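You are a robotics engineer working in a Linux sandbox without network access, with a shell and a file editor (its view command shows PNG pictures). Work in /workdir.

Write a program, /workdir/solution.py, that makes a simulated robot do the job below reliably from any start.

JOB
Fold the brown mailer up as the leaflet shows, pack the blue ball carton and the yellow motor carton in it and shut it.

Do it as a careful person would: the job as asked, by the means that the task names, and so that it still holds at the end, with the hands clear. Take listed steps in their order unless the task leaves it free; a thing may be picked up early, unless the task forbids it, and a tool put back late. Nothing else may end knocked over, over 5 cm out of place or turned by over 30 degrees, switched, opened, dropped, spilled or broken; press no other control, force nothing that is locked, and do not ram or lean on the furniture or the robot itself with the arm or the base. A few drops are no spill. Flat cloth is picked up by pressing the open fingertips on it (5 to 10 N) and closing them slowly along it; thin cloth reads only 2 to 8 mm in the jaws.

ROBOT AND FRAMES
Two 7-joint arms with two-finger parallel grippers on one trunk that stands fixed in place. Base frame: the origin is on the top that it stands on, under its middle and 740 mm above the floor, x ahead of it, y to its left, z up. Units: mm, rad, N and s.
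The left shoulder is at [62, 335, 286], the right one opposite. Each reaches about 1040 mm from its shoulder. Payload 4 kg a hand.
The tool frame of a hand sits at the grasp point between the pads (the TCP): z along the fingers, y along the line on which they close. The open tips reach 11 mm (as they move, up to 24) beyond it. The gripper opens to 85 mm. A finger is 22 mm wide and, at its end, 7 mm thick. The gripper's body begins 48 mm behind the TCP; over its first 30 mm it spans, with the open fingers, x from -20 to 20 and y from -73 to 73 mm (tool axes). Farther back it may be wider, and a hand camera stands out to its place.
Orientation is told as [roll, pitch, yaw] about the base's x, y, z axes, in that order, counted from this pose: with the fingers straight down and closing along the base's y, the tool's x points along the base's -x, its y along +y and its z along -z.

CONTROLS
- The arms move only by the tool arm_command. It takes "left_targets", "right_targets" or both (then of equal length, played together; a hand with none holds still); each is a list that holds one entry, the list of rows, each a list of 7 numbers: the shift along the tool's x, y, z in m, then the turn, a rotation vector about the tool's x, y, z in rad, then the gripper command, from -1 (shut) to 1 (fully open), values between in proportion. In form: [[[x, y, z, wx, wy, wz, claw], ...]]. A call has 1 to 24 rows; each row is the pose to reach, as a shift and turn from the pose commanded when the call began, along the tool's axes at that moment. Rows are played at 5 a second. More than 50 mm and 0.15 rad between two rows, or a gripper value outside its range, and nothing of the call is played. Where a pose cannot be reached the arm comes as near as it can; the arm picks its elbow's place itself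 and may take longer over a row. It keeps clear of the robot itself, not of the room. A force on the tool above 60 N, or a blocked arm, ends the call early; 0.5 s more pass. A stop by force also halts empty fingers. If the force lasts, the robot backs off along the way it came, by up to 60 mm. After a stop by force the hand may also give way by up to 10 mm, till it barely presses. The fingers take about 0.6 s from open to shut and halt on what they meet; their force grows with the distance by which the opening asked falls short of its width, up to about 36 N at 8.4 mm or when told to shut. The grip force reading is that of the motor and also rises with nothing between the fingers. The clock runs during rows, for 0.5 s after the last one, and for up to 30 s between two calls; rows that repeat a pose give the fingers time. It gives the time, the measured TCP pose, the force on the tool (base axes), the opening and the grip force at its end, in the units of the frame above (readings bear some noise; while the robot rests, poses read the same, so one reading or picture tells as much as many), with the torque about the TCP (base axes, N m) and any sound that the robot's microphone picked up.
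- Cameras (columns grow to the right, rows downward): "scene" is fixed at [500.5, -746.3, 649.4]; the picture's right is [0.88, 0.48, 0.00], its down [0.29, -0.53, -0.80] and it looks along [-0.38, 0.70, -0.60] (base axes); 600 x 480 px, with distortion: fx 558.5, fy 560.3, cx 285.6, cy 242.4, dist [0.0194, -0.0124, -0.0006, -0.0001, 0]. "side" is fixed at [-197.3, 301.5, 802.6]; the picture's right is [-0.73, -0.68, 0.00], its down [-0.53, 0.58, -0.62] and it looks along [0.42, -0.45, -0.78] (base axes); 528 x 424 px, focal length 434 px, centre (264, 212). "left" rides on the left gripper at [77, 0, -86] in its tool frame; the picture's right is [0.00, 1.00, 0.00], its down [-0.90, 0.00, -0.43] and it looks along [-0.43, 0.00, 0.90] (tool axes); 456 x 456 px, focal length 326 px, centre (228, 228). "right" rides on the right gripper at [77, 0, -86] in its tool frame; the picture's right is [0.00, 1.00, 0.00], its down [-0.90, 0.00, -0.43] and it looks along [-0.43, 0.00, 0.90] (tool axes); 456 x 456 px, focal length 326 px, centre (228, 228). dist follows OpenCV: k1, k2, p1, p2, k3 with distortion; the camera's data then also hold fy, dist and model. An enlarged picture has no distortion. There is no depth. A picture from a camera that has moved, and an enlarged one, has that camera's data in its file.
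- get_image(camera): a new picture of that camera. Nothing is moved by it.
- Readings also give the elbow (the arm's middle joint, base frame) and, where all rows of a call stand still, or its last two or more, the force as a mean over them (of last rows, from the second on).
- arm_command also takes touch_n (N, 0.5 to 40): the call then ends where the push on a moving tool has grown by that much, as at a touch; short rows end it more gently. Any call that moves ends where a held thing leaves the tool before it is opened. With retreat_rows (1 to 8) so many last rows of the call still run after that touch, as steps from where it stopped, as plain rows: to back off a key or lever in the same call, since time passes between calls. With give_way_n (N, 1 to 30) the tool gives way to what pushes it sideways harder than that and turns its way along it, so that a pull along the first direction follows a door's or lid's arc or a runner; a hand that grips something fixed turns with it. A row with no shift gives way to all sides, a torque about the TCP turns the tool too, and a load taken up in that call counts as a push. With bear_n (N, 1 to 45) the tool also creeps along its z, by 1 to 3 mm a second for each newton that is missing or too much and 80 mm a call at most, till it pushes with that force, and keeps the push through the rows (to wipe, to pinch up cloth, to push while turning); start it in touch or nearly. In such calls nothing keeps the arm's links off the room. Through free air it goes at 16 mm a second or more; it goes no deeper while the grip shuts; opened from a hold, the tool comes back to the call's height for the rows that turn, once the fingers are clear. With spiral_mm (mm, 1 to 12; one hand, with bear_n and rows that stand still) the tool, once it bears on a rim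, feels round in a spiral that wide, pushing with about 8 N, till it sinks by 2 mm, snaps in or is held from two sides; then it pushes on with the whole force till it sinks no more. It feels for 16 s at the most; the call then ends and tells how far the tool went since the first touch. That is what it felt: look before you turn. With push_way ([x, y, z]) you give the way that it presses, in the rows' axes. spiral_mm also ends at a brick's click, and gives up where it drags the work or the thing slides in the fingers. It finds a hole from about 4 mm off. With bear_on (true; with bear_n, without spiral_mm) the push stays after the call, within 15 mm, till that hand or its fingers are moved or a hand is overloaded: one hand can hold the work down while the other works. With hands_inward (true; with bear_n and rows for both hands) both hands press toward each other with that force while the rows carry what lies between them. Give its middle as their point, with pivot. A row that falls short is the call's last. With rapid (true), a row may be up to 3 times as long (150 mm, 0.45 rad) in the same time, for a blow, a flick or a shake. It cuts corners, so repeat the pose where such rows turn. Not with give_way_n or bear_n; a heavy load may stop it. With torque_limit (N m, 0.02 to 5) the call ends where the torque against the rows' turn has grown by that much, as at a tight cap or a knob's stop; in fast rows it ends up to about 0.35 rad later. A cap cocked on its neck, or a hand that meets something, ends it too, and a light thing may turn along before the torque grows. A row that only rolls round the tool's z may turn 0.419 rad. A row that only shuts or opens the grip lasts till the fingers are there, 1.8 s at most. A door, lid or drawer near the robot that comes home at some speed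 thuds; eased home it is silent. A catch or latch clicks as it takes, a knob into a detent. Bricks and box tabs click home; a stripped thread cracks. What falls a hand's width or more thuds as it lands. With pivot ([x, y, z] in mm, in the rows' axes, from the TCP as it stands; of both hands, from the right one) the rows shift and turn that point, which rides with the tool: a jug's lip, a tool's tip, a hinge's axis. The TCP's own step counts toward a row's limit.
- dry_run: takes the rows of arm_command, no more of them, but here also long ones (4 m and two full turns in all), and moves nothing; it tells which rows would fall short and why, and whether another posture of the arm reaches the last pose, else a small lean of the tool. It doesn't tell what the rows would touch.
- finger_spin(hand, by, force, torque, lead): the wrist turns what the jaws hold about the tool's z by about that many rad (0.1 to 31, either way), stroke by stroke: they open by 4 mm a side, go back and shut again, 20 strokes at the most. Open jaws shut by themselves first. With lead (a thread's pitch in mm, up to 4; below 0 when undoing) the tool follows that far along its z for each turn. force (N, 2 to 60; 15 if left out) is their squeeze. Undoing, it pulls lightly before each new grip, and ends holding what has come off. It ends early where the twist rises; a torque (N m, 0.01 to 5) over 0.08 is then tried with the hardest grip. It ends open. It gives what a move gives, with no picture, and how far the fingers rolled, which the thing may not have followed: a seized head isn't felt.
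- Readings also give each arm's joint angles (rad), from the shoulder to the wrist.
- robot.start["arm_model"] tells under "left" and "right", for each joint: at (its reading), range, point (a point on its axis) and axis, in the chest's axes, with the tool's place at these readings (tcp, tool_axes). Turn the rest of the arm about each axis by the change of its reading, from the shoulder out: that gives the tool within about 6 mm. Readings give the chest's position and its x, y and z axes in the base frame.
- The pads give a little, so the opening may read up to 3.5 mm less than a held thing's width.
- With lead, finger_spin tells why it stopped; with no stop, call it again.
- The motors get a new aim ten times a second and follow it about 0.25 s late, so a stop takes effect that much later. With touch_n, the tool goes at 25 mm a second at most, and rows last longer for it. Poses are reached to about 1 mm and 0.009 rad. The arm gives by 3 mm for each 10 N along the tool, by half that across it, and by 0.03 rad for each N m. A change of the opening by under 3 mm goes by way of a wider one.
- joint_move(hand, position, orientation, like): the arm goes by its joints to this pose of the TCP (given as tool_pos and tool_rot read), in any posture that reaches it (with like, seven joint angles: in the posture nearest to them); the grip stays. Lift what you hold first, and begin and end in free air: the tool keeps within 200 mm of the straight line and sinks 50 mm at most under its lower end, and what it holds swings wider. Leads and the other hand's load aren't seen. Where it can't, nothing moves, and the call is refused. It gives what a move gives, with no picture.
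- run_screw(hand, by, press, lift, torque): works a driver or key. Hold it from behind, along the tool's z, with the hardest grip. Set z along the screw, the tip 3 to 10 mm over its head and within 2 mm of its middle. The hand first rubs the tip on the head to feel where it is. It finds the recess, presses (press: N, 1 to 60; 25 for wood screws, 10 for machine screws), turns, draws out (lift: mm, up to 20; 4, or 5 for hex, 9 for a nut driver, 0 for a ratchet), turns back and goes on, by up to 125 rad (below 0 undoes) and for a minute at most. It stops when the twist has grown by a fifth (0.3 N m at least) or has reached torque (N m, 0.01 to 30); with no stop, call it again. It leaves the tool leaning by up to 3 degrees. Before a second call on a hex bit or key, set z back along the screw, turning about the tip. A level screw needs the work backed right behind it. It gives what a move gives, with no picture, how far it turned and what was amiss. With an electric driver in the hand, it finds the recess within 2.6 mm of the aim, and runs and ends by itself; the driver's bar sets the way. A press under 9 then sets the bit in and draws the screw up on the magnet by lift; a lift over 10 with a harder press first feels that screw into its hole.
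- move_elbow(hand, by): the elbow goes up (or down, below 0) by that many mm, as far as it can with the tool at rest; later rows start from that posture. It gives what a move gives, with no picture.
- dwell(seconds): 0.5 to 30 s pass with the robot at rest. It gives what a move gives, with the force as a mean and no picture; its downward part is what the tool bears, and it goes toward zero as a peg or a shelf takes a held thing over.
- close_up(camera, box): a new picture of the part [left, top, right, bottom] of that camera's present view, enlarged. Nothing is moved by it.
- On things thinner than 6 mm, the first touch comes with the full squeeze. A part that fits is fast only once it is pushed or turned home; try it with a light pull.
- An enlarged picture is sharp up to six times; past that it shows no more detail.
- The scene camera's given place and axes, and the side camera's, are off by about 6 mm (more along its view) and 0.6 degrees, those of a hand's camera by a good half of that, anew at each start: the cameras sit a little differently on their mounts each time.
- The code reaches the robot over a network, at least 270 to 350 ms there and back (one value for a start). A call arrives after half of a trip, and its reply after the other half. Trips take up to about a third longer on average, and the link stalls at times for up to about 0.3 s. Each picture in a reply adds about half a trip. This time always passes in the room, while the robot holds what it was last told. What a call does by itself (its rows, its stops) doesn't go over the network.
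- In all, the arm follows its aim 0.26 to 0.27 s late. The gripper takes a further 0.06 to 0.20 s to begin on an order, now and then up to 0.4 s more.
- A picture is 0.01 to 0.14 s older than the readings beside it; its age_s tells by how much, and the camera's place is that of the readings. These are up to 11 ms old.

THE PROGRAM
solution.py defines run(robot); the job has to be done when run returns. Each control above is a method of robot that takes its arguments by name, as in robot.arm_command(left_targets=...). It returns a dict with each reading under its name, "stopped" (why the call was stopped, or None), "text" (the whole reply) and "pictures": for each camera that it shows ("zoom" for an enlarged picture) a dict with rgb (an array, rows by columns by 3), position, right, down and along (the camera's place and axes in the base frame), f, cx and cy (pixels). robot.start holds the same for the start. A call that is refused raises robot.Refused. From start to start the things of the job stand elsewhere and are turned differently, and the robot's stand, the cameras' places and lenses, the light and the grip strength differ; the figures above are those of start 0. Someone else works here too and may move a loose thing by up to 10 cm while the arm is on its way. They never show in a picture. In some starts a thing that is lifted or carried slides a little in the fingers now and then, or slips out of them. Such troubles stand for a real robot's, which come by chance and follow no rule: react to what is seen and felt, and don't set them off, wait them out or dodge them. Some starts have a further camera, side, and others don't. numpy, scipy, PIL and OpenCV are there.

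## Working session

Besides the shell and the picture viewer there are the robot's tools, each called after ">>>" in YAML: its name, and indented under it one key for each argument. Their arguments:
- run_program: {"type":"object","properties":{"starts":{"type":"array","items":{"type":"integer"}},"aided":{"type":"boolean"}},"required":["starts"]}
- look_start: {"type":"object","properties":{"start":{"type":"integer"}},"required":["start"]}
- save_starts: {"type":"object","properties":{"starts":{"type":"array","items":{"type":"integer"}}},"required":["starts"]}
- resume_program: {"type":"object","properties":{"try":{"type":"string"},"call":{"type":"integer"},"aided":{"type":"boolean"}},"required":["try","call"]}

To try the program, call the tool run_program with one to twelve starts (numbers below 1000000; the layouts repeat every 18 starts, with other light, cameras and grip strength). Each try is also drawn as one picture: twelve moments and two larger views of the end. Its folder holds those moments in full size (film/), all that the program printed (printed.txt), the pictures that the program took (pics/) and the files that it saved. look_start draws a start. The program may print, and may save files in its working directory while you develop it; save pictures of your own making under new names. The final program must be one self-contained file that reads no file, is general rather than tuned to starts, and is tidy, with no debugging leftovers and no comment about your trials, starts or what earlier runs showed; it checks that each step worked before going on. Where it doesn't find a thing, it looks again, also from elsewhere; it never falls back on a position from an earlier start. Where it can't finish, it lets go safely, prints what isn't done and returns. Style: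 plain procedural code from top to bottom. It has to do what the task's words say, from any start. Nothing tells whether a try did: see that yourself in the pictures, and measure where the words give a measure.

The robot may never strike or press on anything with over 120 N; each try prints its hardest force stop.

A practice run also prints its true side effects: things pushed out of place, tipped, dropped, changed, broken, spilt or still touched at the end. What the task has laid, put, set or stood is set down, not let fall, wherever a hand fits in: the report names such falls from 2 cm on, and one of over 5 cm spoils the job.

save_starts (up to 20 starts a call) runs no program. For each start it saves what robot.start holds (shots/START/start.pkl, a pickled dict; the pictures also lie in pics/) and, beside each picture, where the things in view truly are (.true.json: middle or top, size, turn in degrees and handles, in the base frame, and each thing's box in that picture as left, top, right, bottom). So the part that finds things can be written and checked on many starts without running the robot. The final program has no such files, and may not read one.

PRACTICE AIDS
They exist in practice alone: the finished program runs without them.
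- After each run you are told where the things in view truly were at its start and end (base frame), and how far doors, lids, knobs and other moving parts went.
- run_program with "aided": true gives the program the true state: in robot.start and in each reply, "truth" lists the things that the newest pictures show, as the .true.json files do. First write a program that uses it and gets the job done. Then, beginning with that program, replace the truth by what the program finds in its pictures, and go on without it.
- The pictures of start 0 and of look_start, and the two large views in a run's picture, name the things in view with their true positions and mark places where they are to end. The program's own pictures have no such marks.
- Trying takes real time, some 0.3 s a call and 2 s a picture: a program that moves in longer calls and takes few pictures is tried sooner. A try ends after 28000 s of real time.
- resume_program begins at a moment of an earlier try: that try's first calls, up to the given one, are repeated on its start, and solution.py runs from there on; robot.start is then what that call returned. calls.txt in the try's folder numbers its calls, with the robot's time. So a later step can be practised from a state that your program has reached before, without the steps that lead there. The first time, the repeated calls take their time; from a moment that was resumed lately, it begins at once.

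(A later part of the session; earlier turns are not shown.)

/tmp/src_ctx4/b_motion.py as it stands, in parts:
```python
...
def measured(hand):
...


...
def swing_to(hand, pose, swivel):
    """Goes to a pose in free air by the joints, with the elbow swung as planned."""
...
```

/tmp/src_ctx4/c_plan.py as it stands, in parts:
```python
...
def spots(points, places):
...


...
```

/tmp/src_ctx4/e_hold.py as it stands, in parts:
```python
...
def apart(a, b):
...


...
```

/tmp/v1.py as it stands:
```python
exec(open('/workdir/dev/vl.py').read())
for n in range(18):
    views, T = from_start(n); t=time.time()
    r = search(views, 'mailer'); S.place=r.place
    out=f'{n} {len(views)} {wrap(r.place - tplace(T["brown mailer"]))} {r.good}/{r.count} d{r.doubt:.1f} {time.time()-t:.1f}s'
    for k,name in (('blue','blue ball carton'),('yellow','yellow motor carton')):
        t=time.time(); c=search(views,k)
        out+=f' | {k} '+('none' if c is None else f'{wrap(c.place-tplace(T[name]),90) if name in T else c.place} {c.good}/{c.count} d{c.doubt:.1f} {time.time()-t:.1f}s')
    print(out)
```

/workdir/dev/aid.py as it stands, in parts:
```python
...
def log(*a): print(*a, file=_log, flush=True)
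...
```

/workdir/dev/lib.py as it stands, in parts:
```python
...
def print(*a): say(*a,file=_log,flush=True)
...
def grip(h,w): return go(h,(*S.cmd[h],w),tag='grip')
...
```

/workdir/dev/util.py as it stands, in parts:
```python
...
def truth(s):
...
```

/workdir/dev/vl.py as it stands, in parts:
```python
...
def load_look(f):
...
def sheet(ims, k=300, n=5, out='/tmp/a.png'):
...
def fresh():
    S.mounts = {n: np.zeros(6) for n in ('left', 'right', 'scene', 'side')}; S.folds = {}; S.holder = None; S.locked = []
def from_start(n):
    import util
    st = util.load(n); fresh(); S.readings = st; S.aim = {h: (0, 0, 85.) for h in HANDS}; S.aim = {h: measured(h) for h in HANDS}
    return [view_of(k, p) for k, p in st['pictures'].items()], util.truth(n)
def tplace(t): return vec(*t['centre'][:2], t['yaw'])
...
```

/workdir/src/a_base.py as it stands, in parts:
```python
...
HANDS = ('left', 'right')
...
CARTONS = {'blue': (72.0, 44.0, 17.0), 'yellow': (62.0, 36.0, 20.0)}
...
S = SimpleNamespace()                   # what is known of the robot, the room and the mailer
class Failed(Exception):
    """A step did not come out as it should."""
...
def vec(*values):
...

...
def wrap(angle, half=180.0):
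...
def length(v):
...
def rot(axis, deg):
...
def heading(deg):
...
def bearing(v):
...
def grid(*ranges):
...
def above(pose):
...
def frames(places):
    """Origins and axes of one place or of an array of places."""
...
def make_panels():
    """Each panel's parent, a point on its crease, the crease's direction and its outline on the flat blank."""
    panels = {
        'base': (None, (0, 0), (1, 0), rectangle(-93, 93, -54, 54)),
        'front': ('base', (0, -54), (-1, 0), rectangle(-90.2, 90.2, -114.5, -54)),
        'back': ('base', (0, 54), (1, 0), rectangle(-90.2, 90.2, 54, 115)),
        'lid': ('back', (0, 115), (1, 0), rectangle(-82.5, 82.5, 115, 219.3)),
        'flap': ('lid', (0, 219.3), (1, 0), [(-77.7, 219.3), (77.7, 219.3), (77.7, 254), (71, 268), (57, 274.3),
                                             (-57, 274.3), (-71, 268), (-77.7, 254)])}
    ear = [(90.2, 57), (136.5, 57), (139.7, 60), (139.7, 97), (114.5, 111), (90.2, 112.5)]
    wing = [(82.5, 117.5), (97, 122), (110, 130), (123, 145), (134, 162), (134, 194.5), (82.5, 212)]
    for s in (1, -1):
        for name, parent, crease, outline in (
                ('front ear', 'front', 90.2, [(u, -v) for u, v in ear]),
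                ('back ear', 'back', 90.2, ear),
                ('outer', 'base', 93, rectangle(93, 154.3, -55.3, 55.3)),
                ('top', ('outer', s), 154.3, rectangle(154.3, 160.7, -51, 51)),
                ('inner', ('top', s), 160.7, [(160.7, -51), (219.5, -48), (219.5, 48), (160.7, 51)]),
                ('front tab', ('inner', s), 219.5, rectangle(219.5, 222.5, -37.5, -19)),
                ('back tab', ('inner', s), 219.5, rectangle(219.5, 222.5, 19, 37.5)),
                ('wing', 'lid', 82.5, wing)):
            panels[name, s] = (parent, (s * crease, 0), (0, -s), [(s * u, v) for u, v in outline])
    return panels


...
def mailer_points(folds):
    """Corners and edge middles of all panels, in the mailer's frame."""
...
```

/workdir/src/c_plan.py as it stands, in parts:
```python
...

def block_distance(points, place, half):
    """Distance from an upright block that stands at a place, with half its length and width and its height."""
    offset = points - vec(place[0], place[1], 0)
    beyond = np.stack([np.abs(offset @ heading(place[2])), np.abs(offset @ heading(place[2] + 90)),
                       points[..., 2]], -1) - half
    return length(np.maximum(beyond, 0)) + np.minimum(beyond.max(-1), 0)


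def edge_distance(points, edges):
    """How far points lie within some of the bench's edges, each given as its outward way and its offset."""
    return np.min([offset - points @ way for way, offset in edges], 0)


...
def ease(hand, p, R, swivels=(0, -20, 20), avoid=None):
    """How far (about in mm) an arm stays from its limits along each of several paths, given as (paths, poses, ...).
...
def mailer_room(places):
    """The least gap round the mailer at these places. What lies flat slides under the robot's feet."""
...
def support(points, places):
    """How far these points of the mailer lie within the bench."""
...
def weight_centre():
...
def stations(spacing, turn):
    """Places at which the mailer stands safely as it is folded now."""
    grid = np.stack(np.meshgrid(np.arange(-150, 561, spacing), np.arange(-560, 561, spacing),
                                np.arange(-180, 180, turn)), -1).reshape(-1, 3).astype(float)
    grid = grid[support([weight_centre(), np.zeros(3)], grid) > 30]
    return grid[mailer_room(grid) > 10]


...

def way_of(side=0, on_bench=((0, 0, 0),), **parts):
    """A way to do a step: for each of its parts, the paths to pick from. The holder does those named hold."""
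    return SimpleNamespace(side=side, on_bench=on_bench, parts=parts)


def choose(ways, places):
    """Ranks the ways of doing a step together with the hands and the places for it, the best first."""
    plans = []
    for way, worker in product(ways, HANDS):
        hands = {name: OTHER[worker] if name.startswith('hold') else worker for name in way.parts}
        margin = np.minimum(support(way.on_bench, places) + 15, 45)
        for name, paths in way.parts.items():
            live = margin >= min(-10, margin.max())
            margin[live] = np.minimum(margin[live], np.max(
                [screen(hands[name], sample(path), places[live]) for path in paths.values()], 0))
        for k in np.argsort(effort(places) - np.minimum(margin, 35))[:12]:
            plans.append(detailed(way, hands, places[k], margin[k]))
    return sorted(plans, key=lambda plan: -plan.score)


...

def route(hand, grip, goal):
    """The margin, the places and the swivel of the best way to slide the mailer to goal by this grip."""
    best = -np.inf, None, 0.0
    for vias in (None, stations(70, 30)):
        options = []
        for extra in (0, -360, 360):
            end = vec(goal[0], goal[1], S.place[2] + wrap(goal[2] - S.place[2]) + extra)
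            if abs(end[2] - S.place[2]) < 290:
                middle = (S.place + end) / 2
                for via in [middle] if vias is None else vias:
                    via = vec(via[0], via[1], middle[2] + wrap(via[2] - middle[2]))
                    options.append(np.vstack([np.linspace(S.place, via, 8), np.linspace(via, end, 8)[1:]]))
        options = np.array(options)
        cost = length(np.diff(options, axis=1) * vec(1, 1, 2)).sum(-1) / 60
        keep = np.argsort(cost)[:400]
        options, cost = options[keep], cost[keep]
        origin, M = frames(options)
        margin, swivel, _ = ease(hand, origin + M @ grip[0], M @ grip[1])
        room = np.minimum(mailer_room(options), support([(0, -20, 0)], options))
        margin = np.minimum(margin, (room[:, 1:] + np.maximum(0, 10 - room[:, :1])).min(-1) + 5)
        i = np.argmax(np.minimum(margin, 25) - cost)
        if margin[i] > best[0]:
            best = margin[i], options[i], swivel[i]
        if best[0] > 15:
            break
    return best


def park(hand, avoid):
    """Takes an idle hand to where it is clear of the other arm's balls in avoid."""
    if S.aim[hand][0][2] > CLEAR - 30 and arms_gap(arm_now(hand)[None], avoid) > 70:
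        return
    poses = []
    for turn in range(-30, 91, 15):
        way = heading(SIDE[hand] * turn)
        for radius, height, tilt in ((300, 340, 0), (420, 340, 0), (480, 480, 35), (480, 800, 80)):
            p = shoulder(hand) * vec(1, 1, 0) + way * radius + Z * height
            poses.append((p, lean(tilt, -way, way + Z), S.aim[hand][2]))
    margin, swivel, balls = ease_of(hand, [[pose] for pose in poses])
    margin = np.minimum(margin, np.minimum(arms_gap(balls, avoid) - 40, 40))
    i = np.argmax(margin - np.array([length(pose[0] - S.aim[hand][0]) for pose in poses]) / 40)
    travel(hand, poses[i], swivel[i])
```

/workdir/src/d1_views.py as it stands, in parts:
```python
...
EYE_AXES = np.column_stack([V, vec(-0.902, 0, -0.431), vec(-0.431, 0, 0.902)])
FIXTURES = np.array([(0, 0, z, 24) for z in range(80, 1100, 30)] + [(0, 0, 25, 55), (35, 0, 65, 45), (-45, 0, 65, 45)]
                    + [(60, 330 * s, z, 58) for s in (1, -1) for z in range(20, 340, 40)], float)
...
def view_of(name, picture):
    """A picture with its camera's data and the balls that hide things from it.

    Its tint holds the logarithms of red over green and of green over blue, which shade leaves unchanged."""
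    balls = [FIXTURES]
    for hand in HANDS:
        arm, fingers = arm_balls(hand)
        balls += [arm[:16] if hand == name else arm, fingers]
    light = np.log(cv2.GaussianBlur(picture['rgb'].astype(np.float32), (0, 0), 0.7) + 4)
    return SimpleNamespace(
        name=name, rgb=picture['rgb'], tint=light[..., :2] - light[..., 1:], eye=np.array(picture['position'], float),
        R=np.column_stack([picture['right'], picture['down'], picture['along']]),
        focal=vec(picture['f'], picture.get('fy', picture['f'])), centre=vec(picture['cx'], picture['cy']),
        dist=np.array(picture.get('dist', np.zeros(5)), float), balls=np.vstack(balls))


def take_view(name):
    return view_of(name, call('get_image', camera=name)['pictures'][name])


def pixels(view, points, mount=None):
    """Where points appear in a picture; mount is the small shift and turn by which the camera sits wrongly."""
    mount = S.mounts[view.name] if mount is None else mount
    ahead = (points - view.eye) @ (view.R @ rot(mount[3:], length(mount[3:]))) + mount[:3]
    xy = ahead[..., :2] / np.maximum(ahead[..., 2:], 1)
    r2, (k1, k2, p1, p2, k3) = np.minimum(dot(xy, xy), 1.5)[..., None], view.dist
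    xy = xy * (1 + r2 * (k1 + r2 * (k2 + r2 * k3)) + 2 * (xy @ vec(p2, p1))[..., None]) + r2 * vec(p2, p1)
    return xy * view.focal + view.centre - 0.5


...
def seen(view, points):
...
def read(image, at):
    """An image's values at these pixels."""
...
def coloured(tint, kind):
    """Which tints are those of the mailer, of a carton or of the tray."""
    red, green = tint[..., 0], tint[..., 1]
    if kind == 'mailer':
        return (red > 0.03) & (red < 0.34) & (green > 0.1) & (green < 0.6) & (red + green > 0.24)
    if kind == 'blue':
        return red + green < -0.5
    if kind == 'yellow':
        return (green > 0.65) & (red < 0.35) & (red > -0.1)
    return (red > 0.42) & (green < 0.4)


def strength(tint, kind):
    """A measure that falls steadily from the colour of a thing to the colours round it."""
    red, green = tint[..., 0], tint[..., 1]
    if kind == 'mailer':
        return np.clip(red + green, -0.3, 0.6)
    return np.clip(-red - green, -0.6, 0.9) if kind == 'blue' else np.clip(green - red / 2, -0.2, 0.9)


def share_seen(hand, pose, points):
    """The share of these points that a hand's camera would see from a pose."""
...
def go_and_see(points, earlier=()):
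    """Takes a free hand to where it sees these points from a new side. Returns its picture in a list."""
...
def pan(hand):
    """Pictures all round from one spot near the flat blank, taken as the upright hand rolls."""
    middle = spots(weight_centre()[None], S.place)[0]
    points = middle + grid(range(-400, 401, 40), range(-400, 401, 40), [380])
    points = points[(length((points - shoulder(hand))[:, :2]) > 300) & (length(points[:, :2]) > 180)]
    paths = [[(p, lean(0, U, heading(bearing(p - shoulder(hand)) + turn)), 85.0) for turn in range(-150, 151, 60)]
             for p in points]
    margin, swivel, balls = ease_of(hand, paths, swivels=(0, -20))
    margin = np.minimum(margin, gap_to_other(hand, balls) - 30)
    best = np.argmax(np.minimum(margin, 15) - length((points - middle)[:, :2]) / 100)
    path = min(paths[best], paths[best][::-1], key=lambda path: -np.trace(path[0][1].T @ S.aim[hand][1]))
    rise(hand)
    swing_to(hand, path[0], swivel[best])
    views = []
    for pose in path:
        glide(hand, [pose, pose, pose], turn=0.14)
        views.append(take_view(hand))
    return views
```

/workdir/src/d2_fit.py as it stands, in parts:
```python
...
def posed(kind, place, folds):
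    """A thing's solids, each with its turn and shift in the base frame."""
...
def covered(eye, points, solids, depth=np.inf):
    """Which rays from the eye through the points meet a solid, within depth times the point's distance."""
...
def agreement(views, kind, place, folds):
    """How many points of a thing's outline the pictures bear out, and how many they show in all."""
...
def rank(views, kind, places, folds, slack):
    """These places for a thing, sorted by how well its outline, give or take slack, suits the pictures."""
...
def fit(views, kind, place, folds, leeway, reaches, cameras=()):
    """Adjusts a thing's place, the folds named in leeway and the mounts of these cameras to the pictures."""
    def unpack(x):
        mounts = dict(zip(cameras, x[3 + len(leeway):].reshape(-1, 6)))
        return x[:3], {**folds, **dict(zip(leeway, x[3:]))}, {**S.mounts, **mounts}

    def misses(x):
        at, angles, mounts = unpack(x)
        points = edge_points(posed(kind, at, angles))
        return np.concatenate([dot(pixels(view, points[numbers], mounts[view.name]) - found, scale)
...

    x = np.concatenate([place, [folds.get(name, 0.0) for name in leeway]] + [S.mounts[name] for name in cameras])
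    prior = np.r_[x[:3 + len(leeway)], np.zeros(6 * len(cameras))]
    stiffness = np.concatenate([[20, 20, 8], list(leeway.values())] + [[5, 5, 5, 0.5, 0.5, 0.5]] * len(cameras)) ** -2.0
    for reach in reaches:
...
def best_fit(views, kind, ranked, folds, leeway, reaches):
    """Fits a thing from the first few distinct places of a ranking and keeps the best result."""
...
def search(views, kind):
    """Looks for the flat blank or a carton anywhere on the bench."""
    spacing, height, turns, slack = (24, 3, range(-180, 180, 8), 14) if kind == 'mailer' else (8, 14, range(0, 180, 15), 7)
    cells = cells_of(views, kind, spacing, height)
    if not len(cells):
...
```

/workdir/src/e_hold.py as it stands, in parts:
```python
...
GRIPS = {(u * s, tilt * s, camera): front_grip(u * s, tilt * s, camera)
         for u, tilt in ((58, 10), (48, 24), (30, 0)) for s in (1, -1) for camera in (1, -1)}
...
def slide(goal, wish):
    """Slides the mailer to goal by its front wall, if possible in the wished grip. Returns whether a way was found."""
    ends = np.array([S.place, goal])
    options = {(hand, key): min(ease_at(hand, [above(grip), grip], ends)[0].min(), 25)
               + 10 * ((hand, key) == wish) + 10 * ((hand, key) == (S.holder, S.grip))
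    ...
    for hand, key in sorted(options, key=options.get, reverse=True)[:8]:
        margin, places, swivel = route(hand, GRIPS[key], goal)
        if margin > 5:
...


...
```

```bash
cd /workdir; python3 - <<'E'
p='src/d1_views.py'; s=open(p).read()
s=s.replace("""    light = np.log(cv2.GaussianBlur(picture['rgb'].astype(np.float32), (0, 0), 0.7) + 4)
    return SimpleNamespace(
        name=name, rgb=picture['rgb'], tint=light[..., :2] - light[..., 1:], eye=np.array(picture['position'], float),
""","""    light = np.log(cv2.GaussianBlur(picture['rgb'].astype(np.float32), (0, 0), 0.7) + 4)
    return SimpleNamespace(
        name=name, rgb=picture['rgb'], tint=light[..., :2] - light[..., 1:] - S.casts[name],
        eye=np.array(picture['position'], float),
""")
s=s.replace("""def take_view(name):""","""def balance(views):
    \"\"\"Takes one camera's colour cast out of its pictures, so that their coolest greys have no tint.\"\"\"
    tints = np.vstack([cv2.blur(view.tint, (7, 7))[view.rgb.min(-1) > 45][::9] for view in views])
    cast = np.median(tints[np.argsort(tints.sum(-1))[len(tints) // 10:len(tints) // 3]], 0)
    S.casts[views[0].name] += cast
    for view in views:
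        view.tint -= cast


def take_view(name):""")
s=s.replace("(red > 0.03) & (red < 0.34) & (green > 0.1) & (green < 0.6) & (red + green > 0.24)","(red > 0.08) & (red < 0.38) & (green > 0.15) & (green < 0.55) & (red + green > 0.3)")
s=s.replace("""        return red + green < -0.5
""","""        return (red < -0.2) & (green < -0.2)
""")
s=s.replace("(green > 0.65) & (red < 0.35) & (red > -0.1)","(green > 0.65) & (red < 0.45) & (red > 0)")
s=s.replace("(red > 0.42) & (green < 0.4)","(red > 0.5) & (green < 0.4)")
s=s.replace("np.clip(red + green, -0.3, 0.6)","np.clip(red + green, -0.1, 0.65)")
s=s.replace("""        views.append(take_view(hand))
    return views
""","""        views.append(take_view(hand))
    balance(views)
    return views
""")
open(p,'w').write(s)
p='src/d2_fit.py'; s=open(p).read()
s=s.replace("(24, 3, range(-180, 180, 8), 14)","(24, 3, range(-180, 180, 8), 18)")
open(p,'w').write(s)
p='dev/vl.py'; s=open(p).read()
s=s.replace("S.folds = {}; S.holder","S.casts = {n: np.zeros(2, np.float32) for n in S.mounts}; S.folds = {}; S.holder")
s=s.replace("    return [view_of(k, p) for k, p in st['pictures'].items()], util.truth(n)","    views = [view_of(k, p) for k, p in st['pictures'].items()]\n    for v in views: balance([v])\n    return views, util.truth(n)")
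open(p,'w').write(s)
E
python3 /tmp/v1.py | cut -c1-50
cat > /tmp/v4.py <<'E'
exec(open('/workdir/dev/vl.py').read())
for n in (0,2,6,11):
    d=load_look(f'/workdir/runs/034_start{n}/look001.pkl'); fresh(); views=d['views']
    for c in S.mounts:
        vs=[v for v in views if v.name==c]
        if vs: balance(vs)
    t=time.time(); r=search([v for v in views if v.name in HANDS],'mailer'); print(n,d['counts'],'search',r.place-d['true_place'],r.good,r.count,round(time.time()-t,1))
    t=time.time(); r=fit(views,'mailer',r.place,{}, {}, (25,18,12,8,5,4,3), tuple(S.mounts)); print('  cal',r.place-d['true_place'],r.good,r.count,round(r.doubt,2),round(time.time()-t,1), {k:v.round(2).tolist() for k,v in S.mounts.items()})
    print('  single',[(v.name[0],(q.place-r.place).round(1).tolist(),q.good,q.count) for v in views for q in [fit([v],'mailer',r.place,{}, {}, (6,4))] if q.count>60])
E
python3 /tmp/v4.py
```

```text
0 4 [-1.  -0.4 -0.3] 195/313 d0.6 0.8s | blue [-2.
1 4 [-1.7  0.2  0.1] 272/364 d0.5 0.8s | blue [ 3.
2 4 [3.  0.7 0.1] 162/287 d0.6 0.8s | blue [-1.8  
3 4 [ 3.1 -4.   0.5] 210/287 d1.2 1.6s | blue [ -7
4 4 [7.4 0.  0.3] 150/310 d0.6 0.6s | blue [-0.7 -
5 4 [-0.3  6.6  0.6] 203/345 d1.7 0.8s | blue [ 1.
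6 4 [ 4.3  2.1 -1. ] 137/276 d1.0 0.7s | blue [ 5.
7 4 [-4.1  0.6  0.3] 287/427 d0.6 0.8s | blue [-7.
8 4 [ 0.3 -2.9  1.2] 229/347 d0.6 0.8s | blue [-2.
9 4 [ 4.5 -5.4 -0.1] 225/240 d0.9 1.1s | blue [ 3.
10 4 [ 0.6 -4.3 -0.6] 267/402 d1.0 0.9s | blue [ 2
11 4 [-9.7 21.7  0.6] 136/262 d1.9 0.7s | blue [0.
12 4 [-0.4  2.7 -1.1] 185/274 d0.5 0.7s | blue [ 6
13 4 [-3.2 -4.3  0.1] 244/276 d0.7 0.8s | blue [ 4
14 4 [ 3.5 -4.5 -0.6] 173/256 d1.6 1.2s | blue [ 1
15 4 [-1.7  4.8 -0. ] 146/237 d1.4 0.8s | blue [ -
16 4 [ 1.2 -3.4 -0.2] 247/372 d0.6 0.8s | blue [5.
17 4 [ 0.1 -2.8 -0.7] 313/386 d0.6 0.9s | blue [ 0
0 (4, 3, 5, 2) search [-1.5 -2.2 -0.4] 841 952 2.5
  cal [-0.3 -2.  -0.2] 1111 1187 0.18 0.8 {'left': [-3.5, -2.81, -5.88, -0.2, -0.45, -0.25], 'right': [0.52, -0.27, -4.54, -0.02, 0.12, -0.19], 'scene': [5.33, 0.19, -0.46, -0.1, -0.64, 0.1], 'side': [0.5, 1.02, -0.01, 0.18, -0.03, 0.18]}
  single [('s', [0.4, 0.4, 0.1], np.int64(119), 121), ('r', [0.4, -0.2, -0.0], np.int64(68), 72), ('s', [0.1, 0.1, 0.1], np.int64(109), 119), ('r', [-0.1, 0.0, -0.0], np.int64(159), 163), ('r', [0.2, -0.0, -0.0], np.int64(141), 143), ('r', [-0.6, -0.4, -0.0], np.int64(147), 149), ('l', [2.2, 3.9, -0.0], np.int64(173), 175), ('l', [0.0, 0.1, 0.0], np.int64(147), 149)]
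2 (4, 3, 5, 3) search [-2.1  1.6 -0. ] 760 1117 2.7
  cal [-0.4 -2.5 -0. ] 1336 1374 0.16 0.8 {'left': [-1.13, -2.25, -1.31, -0.1, -0.11, 0.19], 'right': [0.26, 0.69, 5.32, 0.12, -0.43, -0.19], 'scene': [-0.54, -1.93, -2.89, -0.28, 0.25, 0.0], 'side': [0.34, -0.93, -0.25, -0.22, -0.13, -0.14]}
  single [('s', [-0.1, 0.1, 0.1], np.int64(110), 110), ('s', [0.0, -0.0, -0.0], np.int64(129), 131), ('r', [-0.2, -0.3, 0.0], np.int64(156), 158), ('r', [0.2, -0.2, -0.0], np.int64(149), 151), ('r', [-0.4, -0.1, 0.0], np.int64(152), 154), ('l', [0.3, 3.6, -0.0], np.int64(168), 170), ('l', [0.3, 2.7, 0.0], np.int64(144), 146), ('l', [0.3, 3.2, 0.0], np.int64(150), 152)]
6 (4, 3, 5, 3) search [ 0.8 -1.  -0.2] 860 1280 2.5
  cal [ 2.7 -0.5 -0.4] 1399 1543 0.15 0.8 {'left': [1.08, 1.74, 8.35, 0.24, 0.34, 0.34], 'right': [-0.05, -1.63, -2.99, -0.06, 0.27, 0.07], 'scene': [-0.57, -0.79, -1.84, -0.18, 0.21, 0.21], 'side': [1.1, 0.84, -0.74, 0.13, -0.23, 0.26]}
  single [('s', [0.1, 0.0, 0.1], np.int64(157), 161), ('s', [0.3, -0.2, 0.2], np.int64(93), 93), ('r', [0.5, -0.0, 0.0], np.int64(137), 139), ('r', [0.1, 0.0, 0.0], np.int64(121), 123), ('r', [-0.2, -0.1, -0.0], np.int64(130), 132), ('r', [0.8, 0.1, 0.0], np.int64(73), 87), ('r', [0.6, -0.1, 0.0], np.int64(95), 114), ('r', [-0.2, -0.1, 0.0], np.int64(117), 139), ('r', [-0.5, -0.2, -0.0], np.int64(62), 82), ('l', [-2.5, 0.6, -0.5], np.int64(147), 149), ('l', [-2.6, 2.1, -0.4], np.int64(141), 144), ('l', [-2.1, 1.5, -0.5], np.int64(125), 127)]
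11 (4, 3, 4, 3) search [1.3 1.  0.4] 500 824 2.3
  cal [ 0.7 -0.4  0.2] 1019 1053 0.24 0.8 {'left': [0.31, 1.51, -4.99, 0.03, -0.26, -0.02], 'right': [4.86, 0.64, -3.31, -0.1, -0.39, -0.74], 'scene': [-0.53, 2.7, -2.25, 0.48, 0.27, -0.05], 'side': [-2.29, 0.85, 1.48, 0.17, 0.18, -0.09]}
  single [('s', [-0.1, 0.2, 0.0], np.int64(111), 118), ('s', [0.1, 0.3, -0.1], np.int64(100), 116), ('l', [0.2, 1.0, -0.1], np.int64(141), 143), ('l', [0.2, 1.1, -0.1], np.int64(133), 135), ('l', [0.2, 1.2, -0.2], np.int64(113), 115), ('r', [-0.1, -1.5, 0.2], np.int64(125), 127), ('r', [-0.1, -1.3, 0.2], np.int64(131), 133), ('r', [-0.3, -1.4, 0.2], np.int64(103), 105)]
```

```bash
cd /workdir; python3 - <<'E'
p='src/d1_views.py'; s=open(p).read()
s=s.replace('''    """Where points appear in a picture; mount is the small shift and turn by which the camera sits wrongly."""
    mount = S.mounts[view.name] if mount is None else mount
    ahead = (points - view.eye) @ (view.R @ rot(mount[3:], length(mount[3:]))) + mount[:3]
''','''    """Where points appear in a picture. A mount holds the errors of a camera's seat and of its arm's readings."""
    shift, turn, offset = np.split(S.mounts[view.name] if mount is None else mount, (3, 6))
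    ahead = (points + vec(*offset, 0) - view.eye) @ (view.R @ rot(turn, length(turn))) + shift
''')
s=s.replace("FIXTURES =","MOUNT_LEEWAY = vec(5, 5, 5, 0.5, 0.5, 0.5, 2, 2)\nFIXTURES =",1)
open(p,'w').write(s)
p='src/d2_fit.py'; s=open(p).read()
s=s.replace("reshape(-1, 6)","reshape(-1, len(MOUNT_LEEWAY))").replace("np.zeros(6 * len(cameras))","np.zeros(len(MOUNT_LEEWAY) * len(cameras))").replace("[[5, 5, 5, 0.5, 0.5, 0.5]] * len(cameras)","[MOUNT_LEEWAY] * len(cameras)")
open(p,'w').write(s)
p='dev/vl.py'; s=open(p).read()
s=s.replace("np.zeros(6)","np.zeros(8)")
open(p,'w').write(s)
E
cat > /tmp/v5.py <<'E'
exec(open('/workdir/dev/vl.py').read())
ims=[]
for n in (0,2,6,11):
    d=load_look(f'/workdir/runs/034_start{n}/look001.pkl'); fresh(); views=d['views']
    for c in S.mounts:
        vs=[v for v in views if v.name==c]
        if vs: balance(vs)
    r=fit(views,'mailer',d['true_place'],{}, {}, (25,18,12,8,5,4,3), tuple(S.mounts)); S.place=r.place; print(r.place-d['true_place'],[S.mounts[h][6:] for h in HANDS])
    xs,ys=range(1000,-901,-10),range(1100,-1101,-10); cells=grid(xs,ys,[0]); sh=(len(xs),len(ys))
    blank=covered(S.place*vec(1,1,0)+5000*Z,cells,posed('mailer',S.place,{})).reshape(sh)
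    dist=cv2.distanceTransform((~blank).astype('u1'),cv2.DIST_L2,5).ravel()*10; ring=(dist>15)&(dist<80)
    V_=np.array([seen(v,cells)&(length(cells-v.eye)<(1000 if v.name in HANDS else 1600)) for v in views])
    T=np.array([read(cv2.blur(v.tint,(5,5)),pixels(v,cells)) for v in views])
    for c in S.mounts:
        k=np.array([v.name==c for v in views])
        if k.any(): b=np.median(T[k][V_[k]&ring],0); T[k]-=b; print(' ',c,(b*100).round(1),end='')
    print()
    isb=(np.abs(T[...,0])<0.03)&(np.abs(T[...,1])<0.04)&V_
    frac=isb.sum(0)/np.maximum(V_.sum(0),1)
    im=np.dstack([frac*255]*3).reshape(*sh,3).astype('u1'); im[(V_.sum(0)==0).reshape(sh)]=(0,0,90); im[blank]=(200,120,0); ims.append(im)
    m=np.ma.median(np.ma.array(T[...,0],mask=~V_),0).filled(1).reshape(sh); ims.append(np.clip(100+m*1200,0,255).astype('u1'))
sheet([cv2.resize(i,None,fx=2,fy=2,interpolation=0) for i in ims],400,4)
E
python3 /tmp/v5.py
```

```text
[ 0.2 -0.3 -0.2] [array([-0.1,  1.5]), array([-0.5, -1.7])]
  left [-4.4 -1.3]  right [-0.3 -0.1]  scene [-0.8 -0.4]  side [-0.   0.2]
[-0.4 -1.1 -0. ] [array([0.2, 1.8]), array([-0.2, -1.7])]
  left [0.1 0.2]  right [-0.7 -0.2]  scene [-0.9 -0.4]  side [-4.9 -2.3]
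[ 1.5 -0.1 -0.4] [array([-1.5,  0.8]), array([ 1.4, -0.5])]
  left [0.1 0.1]  right [-0.6  0.1]  scene [-0.4 -0.2]  side [-2.5 -0.9]
[ 0.7 -0.1  0.1] [array([0.2, 0.9]), array([-0.2, -1.4])]
  left [0.1 0. ]  right [0.4 0.3]  scene [-3.9 -1.5]  side [ 0.  -0.1]
```

View /tmp/a.png

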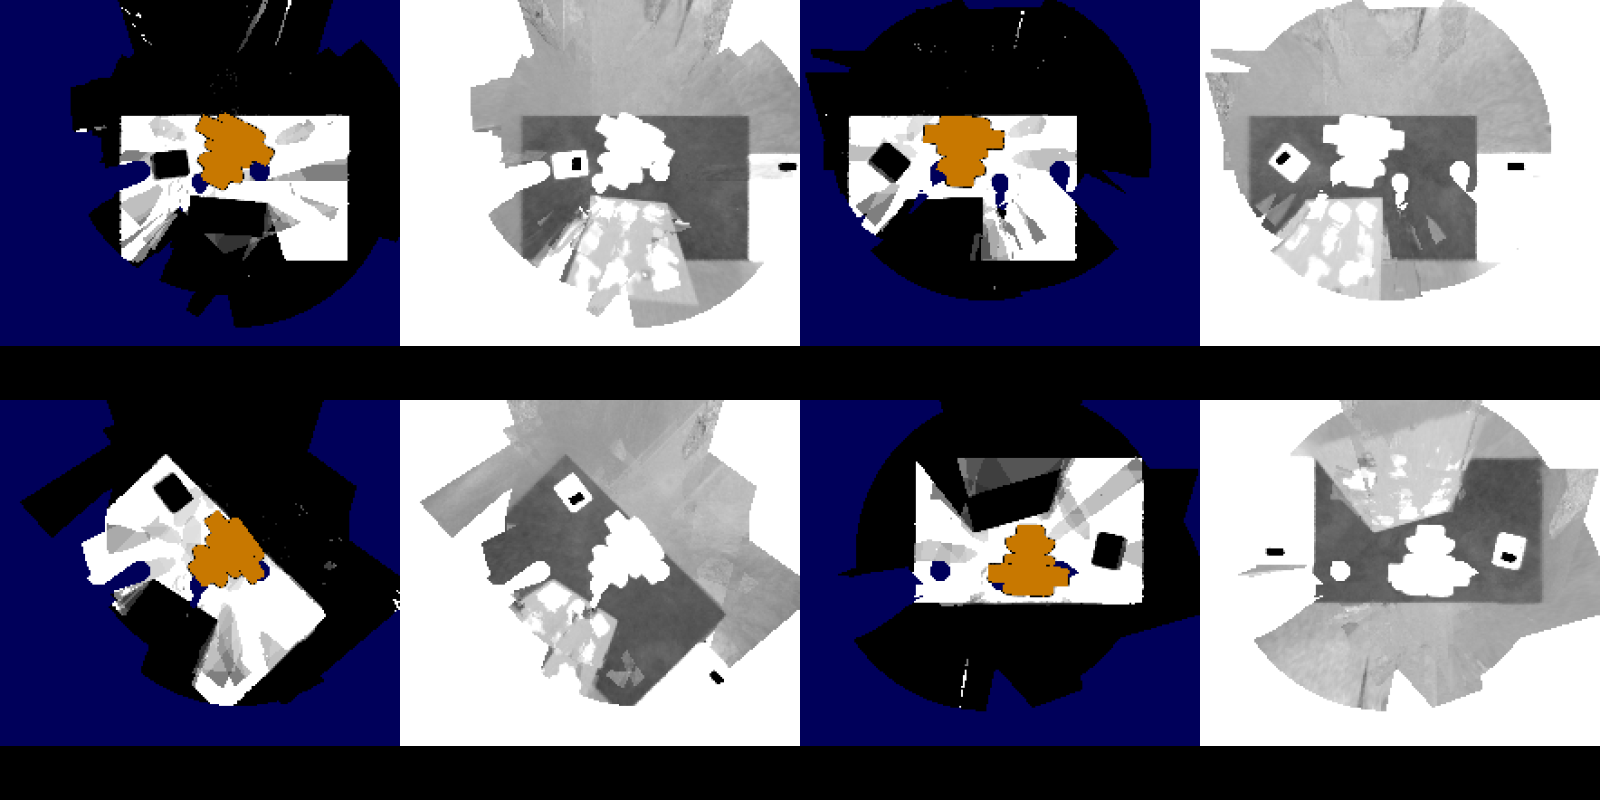

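```bash
cd /workdir; python3 - <<'E'
p='src/c_plan.py'; s=open(p).read()
a=s.index("def block_distance"); b=s.index("def edge_distance")
s=s[:a]+'''def make_block(points, height):
    """An upright block of this height round these points: its sides' outward ways and offsets, and its height."""
    corners = cv2.approxPolyDP(cv2.convexHull(points[:, :2].astype(np.float32)), 8, True)[:, 0]
    ways = heading(np.r_[bearing(np.roll(corners, -1, 0) - corners) - 90, 0, 90, 180, 270])
    return ways, (points @ ways.T).max(0), height


def block_distance(points, ways, offsets, height):
    return np.maximum((points @ ways.T - offsets).max(-1), points[..., 2] - height)


'''+s[b:]
s=s.replace('''    grid = np.stack(np.meshgrid(np.arange(-150, 561, spacing), np.arange(-560, 561, spacing),
                                np.arange(-180, 180, turn)), -1).reshape(-1, 3).astype(float)
    grid = grid[support([weight_centre(), np.zeros(3)], grid) > 30]
    return grid[mailer_room(grid) > 10]''','''    places = grid(range(-150, 561, spacing), range(-560, 561, spacing), range(-180, 180, turn))
    places = places[support([weight_centre(), np.zeros(3)], places) > 30]
    return places[mailer_room(places) > 10]''')
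s=s.replace("def way_of(side=0, on_bench=((0, 0, 0),), **parts):","def way_of(side=0, on_bench=((0, 0, 0),), workers=HANDS, **parts):")
s=s.replace("SimpleNamespace(side=side, on_bench=on_bench, parts=parts)","SimpleNamespace(side=side, on_bench=on_bench, workers=workers, parts=parts)")
s=s.replace("    for way, worker in product(ways, HANDS):","    for way, worker in ((way, worker) for way in ways for worker in way.workers):")
a=s.index("def route"); b=s.index("def park")
s=s[:a]+'''def route(hand, grip, start, goal, vias, room):
    """The margin, the places and the swivel of the best way to take a thing from start to goal by this grip.

    It goes straight or by one of the vias; room tells the margins of the thing itself at arrays of places."""
    best = -np.inf, None, 0.0
    for straight in (True, False):
        options = []
        for extra in (0, -360, 360):
            end = vec(goal[0], goal[1], start[2] + wrap(goal[2] - start[2]) + extra)
            if abs(end[2] - start[2]) < 300:
                middle = (start + end) / 2
                for via in [middle] if straight else vias:
                    via = vec(via[0], via[1], middle[2] + wrap(via[2] - middle[2]))
                    options.append(np.vstack([np.linspace(start, via, 8), np.linspace(via, end, 8)[1:]]))
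        options = np.array(options)
        cost = length(np.diff(options, axis=1) * vec(1, 1, 2)).sum(-1) / 60
        keep = np.argsort(cost)[:600]
        options, cost = options[keep], cost[keep]
        origin, M = frames(options)
        margin, swivel, _ = ease(hand, origin + M @ grip[0], M @ grip[1], swivels=(0, -20, 20, -45, 45))
        gaps = room(options)
        margin = np.minimum(margin, (gaps[:, 1:] + np.maximum(0, 10 - gaps[:, :1])).min(-1) + 5)
        i = np.argmax(np.minimum(margin, 25) - cost)
        if margin[i] > best[0]:
            best = margin[i], options[i], swivel[i]
        if best[0] > 15:
            break
    return best


'''+s[b:]
open(p,'w').write(s)
p='src/e_hold.py'; s=open(p).read()
s=s.replace("""    ends = np.array([S.place, goal])
""","""    def room(places):
        return np.minimum(mailer_room(places), support([(0, -20, 0)], places))

    ends, vias = np.array([S.place, goal]), stations(70, 30)
""").replace("route(hand, GRIPS[key], goal)","route(hand, GRIPS[key], S.place, goal, vias, room)")
open(p,'w').write(s)
E
cat > src/d3_look.py <<'E'


# ---------------------------------------------------------------- looking

def regions(mask, size):
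    """The connected parts of a mask that are at least size cells wide, as masks over its flattened cells."""
    kernel = cv2.getStructuringElement(cv2.MORPH_ELLIPSE, (size, size))
    count, labels = cv2.connectedComponents(cv2.morphologyEx(mask.astype(np.uint8), cv2.MORPH_OPEN, kernel))
    return [labels.ravel() == label for label in range(1, count)]


def map_bench(views):
    """Finds the bench's edges, the walls and what else stands on the bench, by the colour round the blank."""
    shape = (181, 221)
    cells = grid(np.linspace(-800, 1000, shape[0]), np.linspace(-1100, 1100, shape[1]), [0])
    blank = covered(vec(*S.place[:2], 5000), cells, posed('mailer', S.place, {}))
    away = 10 * cv2.distanceTransform((~blank).reshape(shape).astype(np.uint8), cv2.DIST_L2, 5).ravel()
    shown, bare, wooden, red = np.zeros((4, len(cells)))
    for name in {view.name for view in views}:
        own = [view for view in views if view.name == name]
        visible = np.array([seen(view, cells) & (length(cells - view.eye) < (1100 if name in HANDS else 1700)) for view in own])
        tints = np.array([read(cv2.blur(view.tint, (5, 5)), pixels(view, cells)) for view in own])
        beside = tints[visible & (away > 15) & (away < 80)]
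        if len(beside) > 100:
            tints -= np.median(beside[beside.sum(-1) < np.median(beside.sum(-1)) + 0.02], 0)
            shown += visible.sum(0)
            bare += (visible & (np.abs(tints) < vec(0.03, 0.04)).all(-1)).sum(0)
            wooden += (visible & (tints.sum(-1) > 0.4)).sum(0)
            red += (visible & coloured(tints, 'tray')).sum(0)
    bare = (bare > 0.3 * shown) & ~blank
    top = cells[max(regions((bare | (away < 15)).reshape(shape), 5), key=np.sum) & bare]
    turns = S.place[2] - 90 + np.arange(-55, 55.1, 0.5)
    out = top @ heading(turns).T
    front = turns[np.argmax((out > np.quantile(out, 0.999, axis=0) - 30).sum(0))]
    S.edges = [(way, np.quantile(top @ way, 0.999) + 3) for way in heading(front + vec(0, 90, 180, 270))]
    S.walls = []
    for k in (1, 2, 3):
        depth = edge_distance(cells, [S.edges[k]])
        beyond = (depth < -20) & (depth > -200) & (edge_distance(cells, S.edges[:k] + S.edges[k + 1:]) > 0) & (shown > 0)
        if k == 2 or np.sum(beyond & (wooden > 0.5 * shown)) <= 0.3 * np.sum(beyond):
            S.walls.append(S.edges[k])
    taken = (shown > 0) & ~bare & (away > 15) & (edge_distance(cells, S.edges) > 10)
    S.blocks = {}
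    for k, part in enumerate(regions(taken.reshape(shape), 9)):
        low = np.mean(red[part] > 0.5 * shown[part]) > 0.25
        S.blocks[k] = make_block(cells[part], 25 if low else 270)


def fixed_views():
    return [take_view(name) for name in S.mounts if name not in HANDS]


def survey():
    """Finds the flat blank, measures the cameras' seats against it and maps the bench."""
    views = fixed_views() + [take_view(hand) for hand in HANDS]
    found = search(views, 'mailer')
    S.place = found.place if found and found.share > 0.2 else vec(250, 0, 90)
    views = []
    for hand in sorted(HANDS, key=lambda hand: length(S.aim[hand][0][:2] - S.place[:2])):
        home = above(S.aim[hand])
        views += pan(hand) + fixed_views()
        if len(views) < 10:
            swing_to(hand, home, 0.0)
    found = search([view for view in views if view.name in HANDS], 'mailer')
    if found:
        found = fit(views, 'mailer', found.place, {}, {}, (25, 18, 12, 8, 5, 4, 3), tuple(S.mounts))
    if not found or found.share < 0.6:
        raise Failed('the flat blank was not found')
    S.place, S.folds = found.place, {}
    map_bench(views)
    S.cartons = {name: found.place for name in CARTONS for found in [search(views, name)] if found}


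def views_of(points):
    """Pictures of the fixed cameras and of the hands' cameras that have some of these points in view."""
    return fixed_views() + [take_view(hand) for hand in HANDS if share_seen(hand, measured(hand), points) > 0.15]


def fold_leeway():
    """How far each fold that can move may have moved since it was last seen."""
    leeway = {name: 6.0 for name in ('front', 'back', 'lid', 'flap')}
    for s in (1, -1):
        leeway['wing', s] = 6.0
        if s not in S.locked:
            leeway.update({('front ear', s): 6.0, ('back ear', s): 6.0, ('outer', s): 3.0, ('inner', s): 3.0})
    return {name: slack if S.folds.get(name, 0) > 10 else 1.5 for name, slack in leeway.items()}


def match_mailer(views, unsure):
    """Fits the mailer to the pictures: where it was, else round about. The unsure folds may stand at any angle."""
    found = fit(views, 'mailer', S.place, S.folds, fold_leeway(), (10, 6, 4))
    if found.share < 0.6:
        ranked = rank(views, 'mailer', S.place + grid(range(-132, 133, 12), range(-132, 133, 12), range(-42, 43, 6)), S.folds, 9)
        other = best_fit(views, 'mailer', ranked, S.folds, fold_leeway(), (14, 9, 6, 4))
        if other.share > found.share + 0.15:
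            found = other
    for name in unsure:
        def merit(angle):
            good, count = agreement(views, 'mailer', found.place, {**found.folds, name: angle})
            return 2 * good - count
        angle = max(range(0, 121, 10), key=merit)
        if merit(angle) > merit(found.folds.get(name, 0)) + 12:
            found = fit(views, 'mailer', found.place, {**found.folds, name: angle}, {**fold_leeway(), name: 10.0}, (8, 5, 4))
    return found


def look(unsure=(), quick=False):
    """Finds how the mailer lies now. Unless quick, a free hand goes to look too if the cameras leave doubt."""
    views = views_of(spots(mailer_points(S.folds), S.place))
    for tries in range(3):
        found = match_mailer(views, unsure)
        if found.share > 0.5:
            if found.doubt < 1.5 or apart(found.place, S.place) > 3 * found.doubt:
                S.place = found.place
            S.folds = found.folds
            if quick or found.doubt < 1.5 or tries == 2:
                return
        if quick or tries == 2:
            break
        views = views + go_and_see(spots(mailer_points(S.folds), S.place), [view for view in views if view.name in HANDS])
    if not quick:
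        raise Failed('the mailer was not found')


def folded(name):
    return S.folds.get(name, 0) > 60


def confirm(expected):
    """Checks in pictures that these folds stand about as expected."""
    S.folds.update(expected)
    look(list(expected))
    if any(S.folds[name] < angle - 25 for name, angle in expected.items()):
        raise Failed('a fold has sprung back')


def find_carton(name):
    """The place of a carton, seen by a hand's camera from nearby."""
    views = []
    for tries in range(4):
        guess = S.cartons.get(name, S.place)
        points = spots(grid((-40, 0, 40), (-30, 30), [20]), guess)
        if tries == 0:
            views = views_of(points)
        elif tries < 3 or name in S.cartons:
            views += go_and_see(points, [view for view in views if view.name in HANDS])
        found = search(views, name)
        if found and found.share > 0.35:
            S.cartons[name] = found.place
            near = [view for view in views if view.name in HANDS and length(view.eye - points.mean(0)) < 560]
            found = fit(near, name, found.place, {}, {}, (8, 5, 4)) if near else None
            if found and found.share > 0.45 and found.doubt < 5:
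                S.cartons[name] = found.place
                return found.place
    raise Failed(f'the {name} carton was not found')
E
cat > /tmp/v6.py <<'E'
exec(open('/workdir/dev/vl.py').read())
for n in (0,2,6,11):
    d=load_look(f'/workdir/runs/034_start{n}/look001.pkl'); fresh(); views=d['views']
    for c in S.mounts:
        vs=[v for v in views if v.name==c]
        if vs: balance(vs)
    r=fit(views,'mailer',d['true_place'],{}, {}, (25,18,12,8,5,4,3), tuple(S.mounts)); S.place=r.place
    t=time.time(); map_bench(views); print(n,round(time.time()-t,1),'edges',[(round(float(bearing(w)),1),round(float(o))) for w,o in S.edges],'walls',[round(float(bearing(w))) for w,o in S.walls])
    for b in S.blocks.values(): print('   ',b[2],[(round(float(bearing(w))),round(float(o))) for w,o in zip(*b[:2])])
    for k,name in (('blue','blue ball carton'),('yellow','yellow motor carton')):
        t=time.time(); c=search(views,k); print('   ',k,wrap(c.place-tplace(d['truth'][name]),90),c.good,c.count,round(c.doubt,1),round(time.time()-t,1))
E
python3 /tmp/v6.py
```

```text
0 0.8 edges [(0.3, 365), (90.3, 432), (-179.7, 437), (-89.7, 835)] walls [90, -180]
    270 [(-27, -89), (22, -422), (53, -460), (101, -227), (162, 288), (-174, 463), (-104, 531), (-68, 282), (0, -300), (90, -310), (-180, 420), (-90, 450)]
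    270 [(98, 223), (162, 440), (180, 420), (-162, 474), (-122, 450), (-96, 399), (-56, 230), (-18, -9), (-6, -80), (18, -73), (48, -30), (58, 12), (0, -80), (90, 180), (-180, 420), (-90, 380)]
    25 [(-27, 103), (0, 170), (16, 212), (63, 282), (96, 244), (166, 32), (-170, -51), (-124, -94), (-83, -53), (0, 170), (90, 250), (-180, -20), (-90, -70)]
    blue [ 0.2  0.6 -2.2] 101 147 1.8 0.6
    yellow [-1.6 -0.1  0.9] 100 125 3.0 0.7
2 0.8 edges [(-0.0, 363), (90.0, 833), (180.0, 433), (-90.0, 423)] walls [90, 180]
    270 [(-18, -130), (2, -79), (24, 70), (54, 361), (104, 783), (162, 610), (180, 420), (-162, 351), (-99, -44), (-90, -100), (-63, -143), (0, -90), (90, 710), (-180, 420), (-90, -100)]
    25 [(56, 657), (104, 652), (139, 381), (162, 168), (-166, -160), (-124, -471), (-76, -468), (-41, -235), (-18, -6), (14, 347), (0, 200), (90, 700), (-180, -20), (-90, -510)]
    blue [-0.1 -0.2 -0.6] 83 141 2.0 0.7
    yellow [-0.3 -0.6  1.1] 112 117 1.9 0.7
6 0.8 edges [(-44.4, 373), (45.6, 647), (135.6, 440), (-134.4, 634)] walls [46, 136]
    270 [(45, 198), (63, 309), (101, 447), (136, 429), (162, 512), (-162, 474), (-113, 175), (-79, 35), (-34, -122), (-22, -91), (14, 63), (0, 0), (90, 420), (-180, 520), (-90, 80)]
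    25 [(27, 595), (79, 329), (117, -18), (135, -170), (166, -354), (-162, -421), (-135, -361), (-104, -170), (-58, 208), (-22, 485), (0, 580), (90, 230), (-180, -400), (-90, -60)]
    blue [ 1.6 -0.2  0.2] 94 134 1.7 0.6
    yellow [2.1 0.2 3.3] 98 98 2.8 0.6
11 0.8 edges [(-179.4, 130), (-89.4, 798), (0.6, 679), (90.6, 472)] walls [-89, 1]
    25 [(18, 73), (63, -376), (84, -501), (124, -496), (166, -216), (-153, 219), (-112, 581), (-90, 680), (-72, 708), (-14, 405), (0, 270), (90, -520), (-180, -70), (-90, 680)]
    270 [(129, -59), (166, -243), (-163, -297), (-117, 63), (-83, 401), (-8, 655), (9, 661), (66, 356), (85, 222), (0, 660), (90, 190), (-180, -280), (-90, 330)]
    270 [(79, 516), (127, -36), (158, -355), (-162, -531), (-99, -281), (-68, 22), (-18, 541), (5, 688), (0, 660), (90, 400), (-180, -480), (-90, -200)]
    blue [ 0.3 -0.9  0.7] 65 106 2.1 0.7
    yellow [1.1 0.6 2.3] 70 71 2.5 0.6
```

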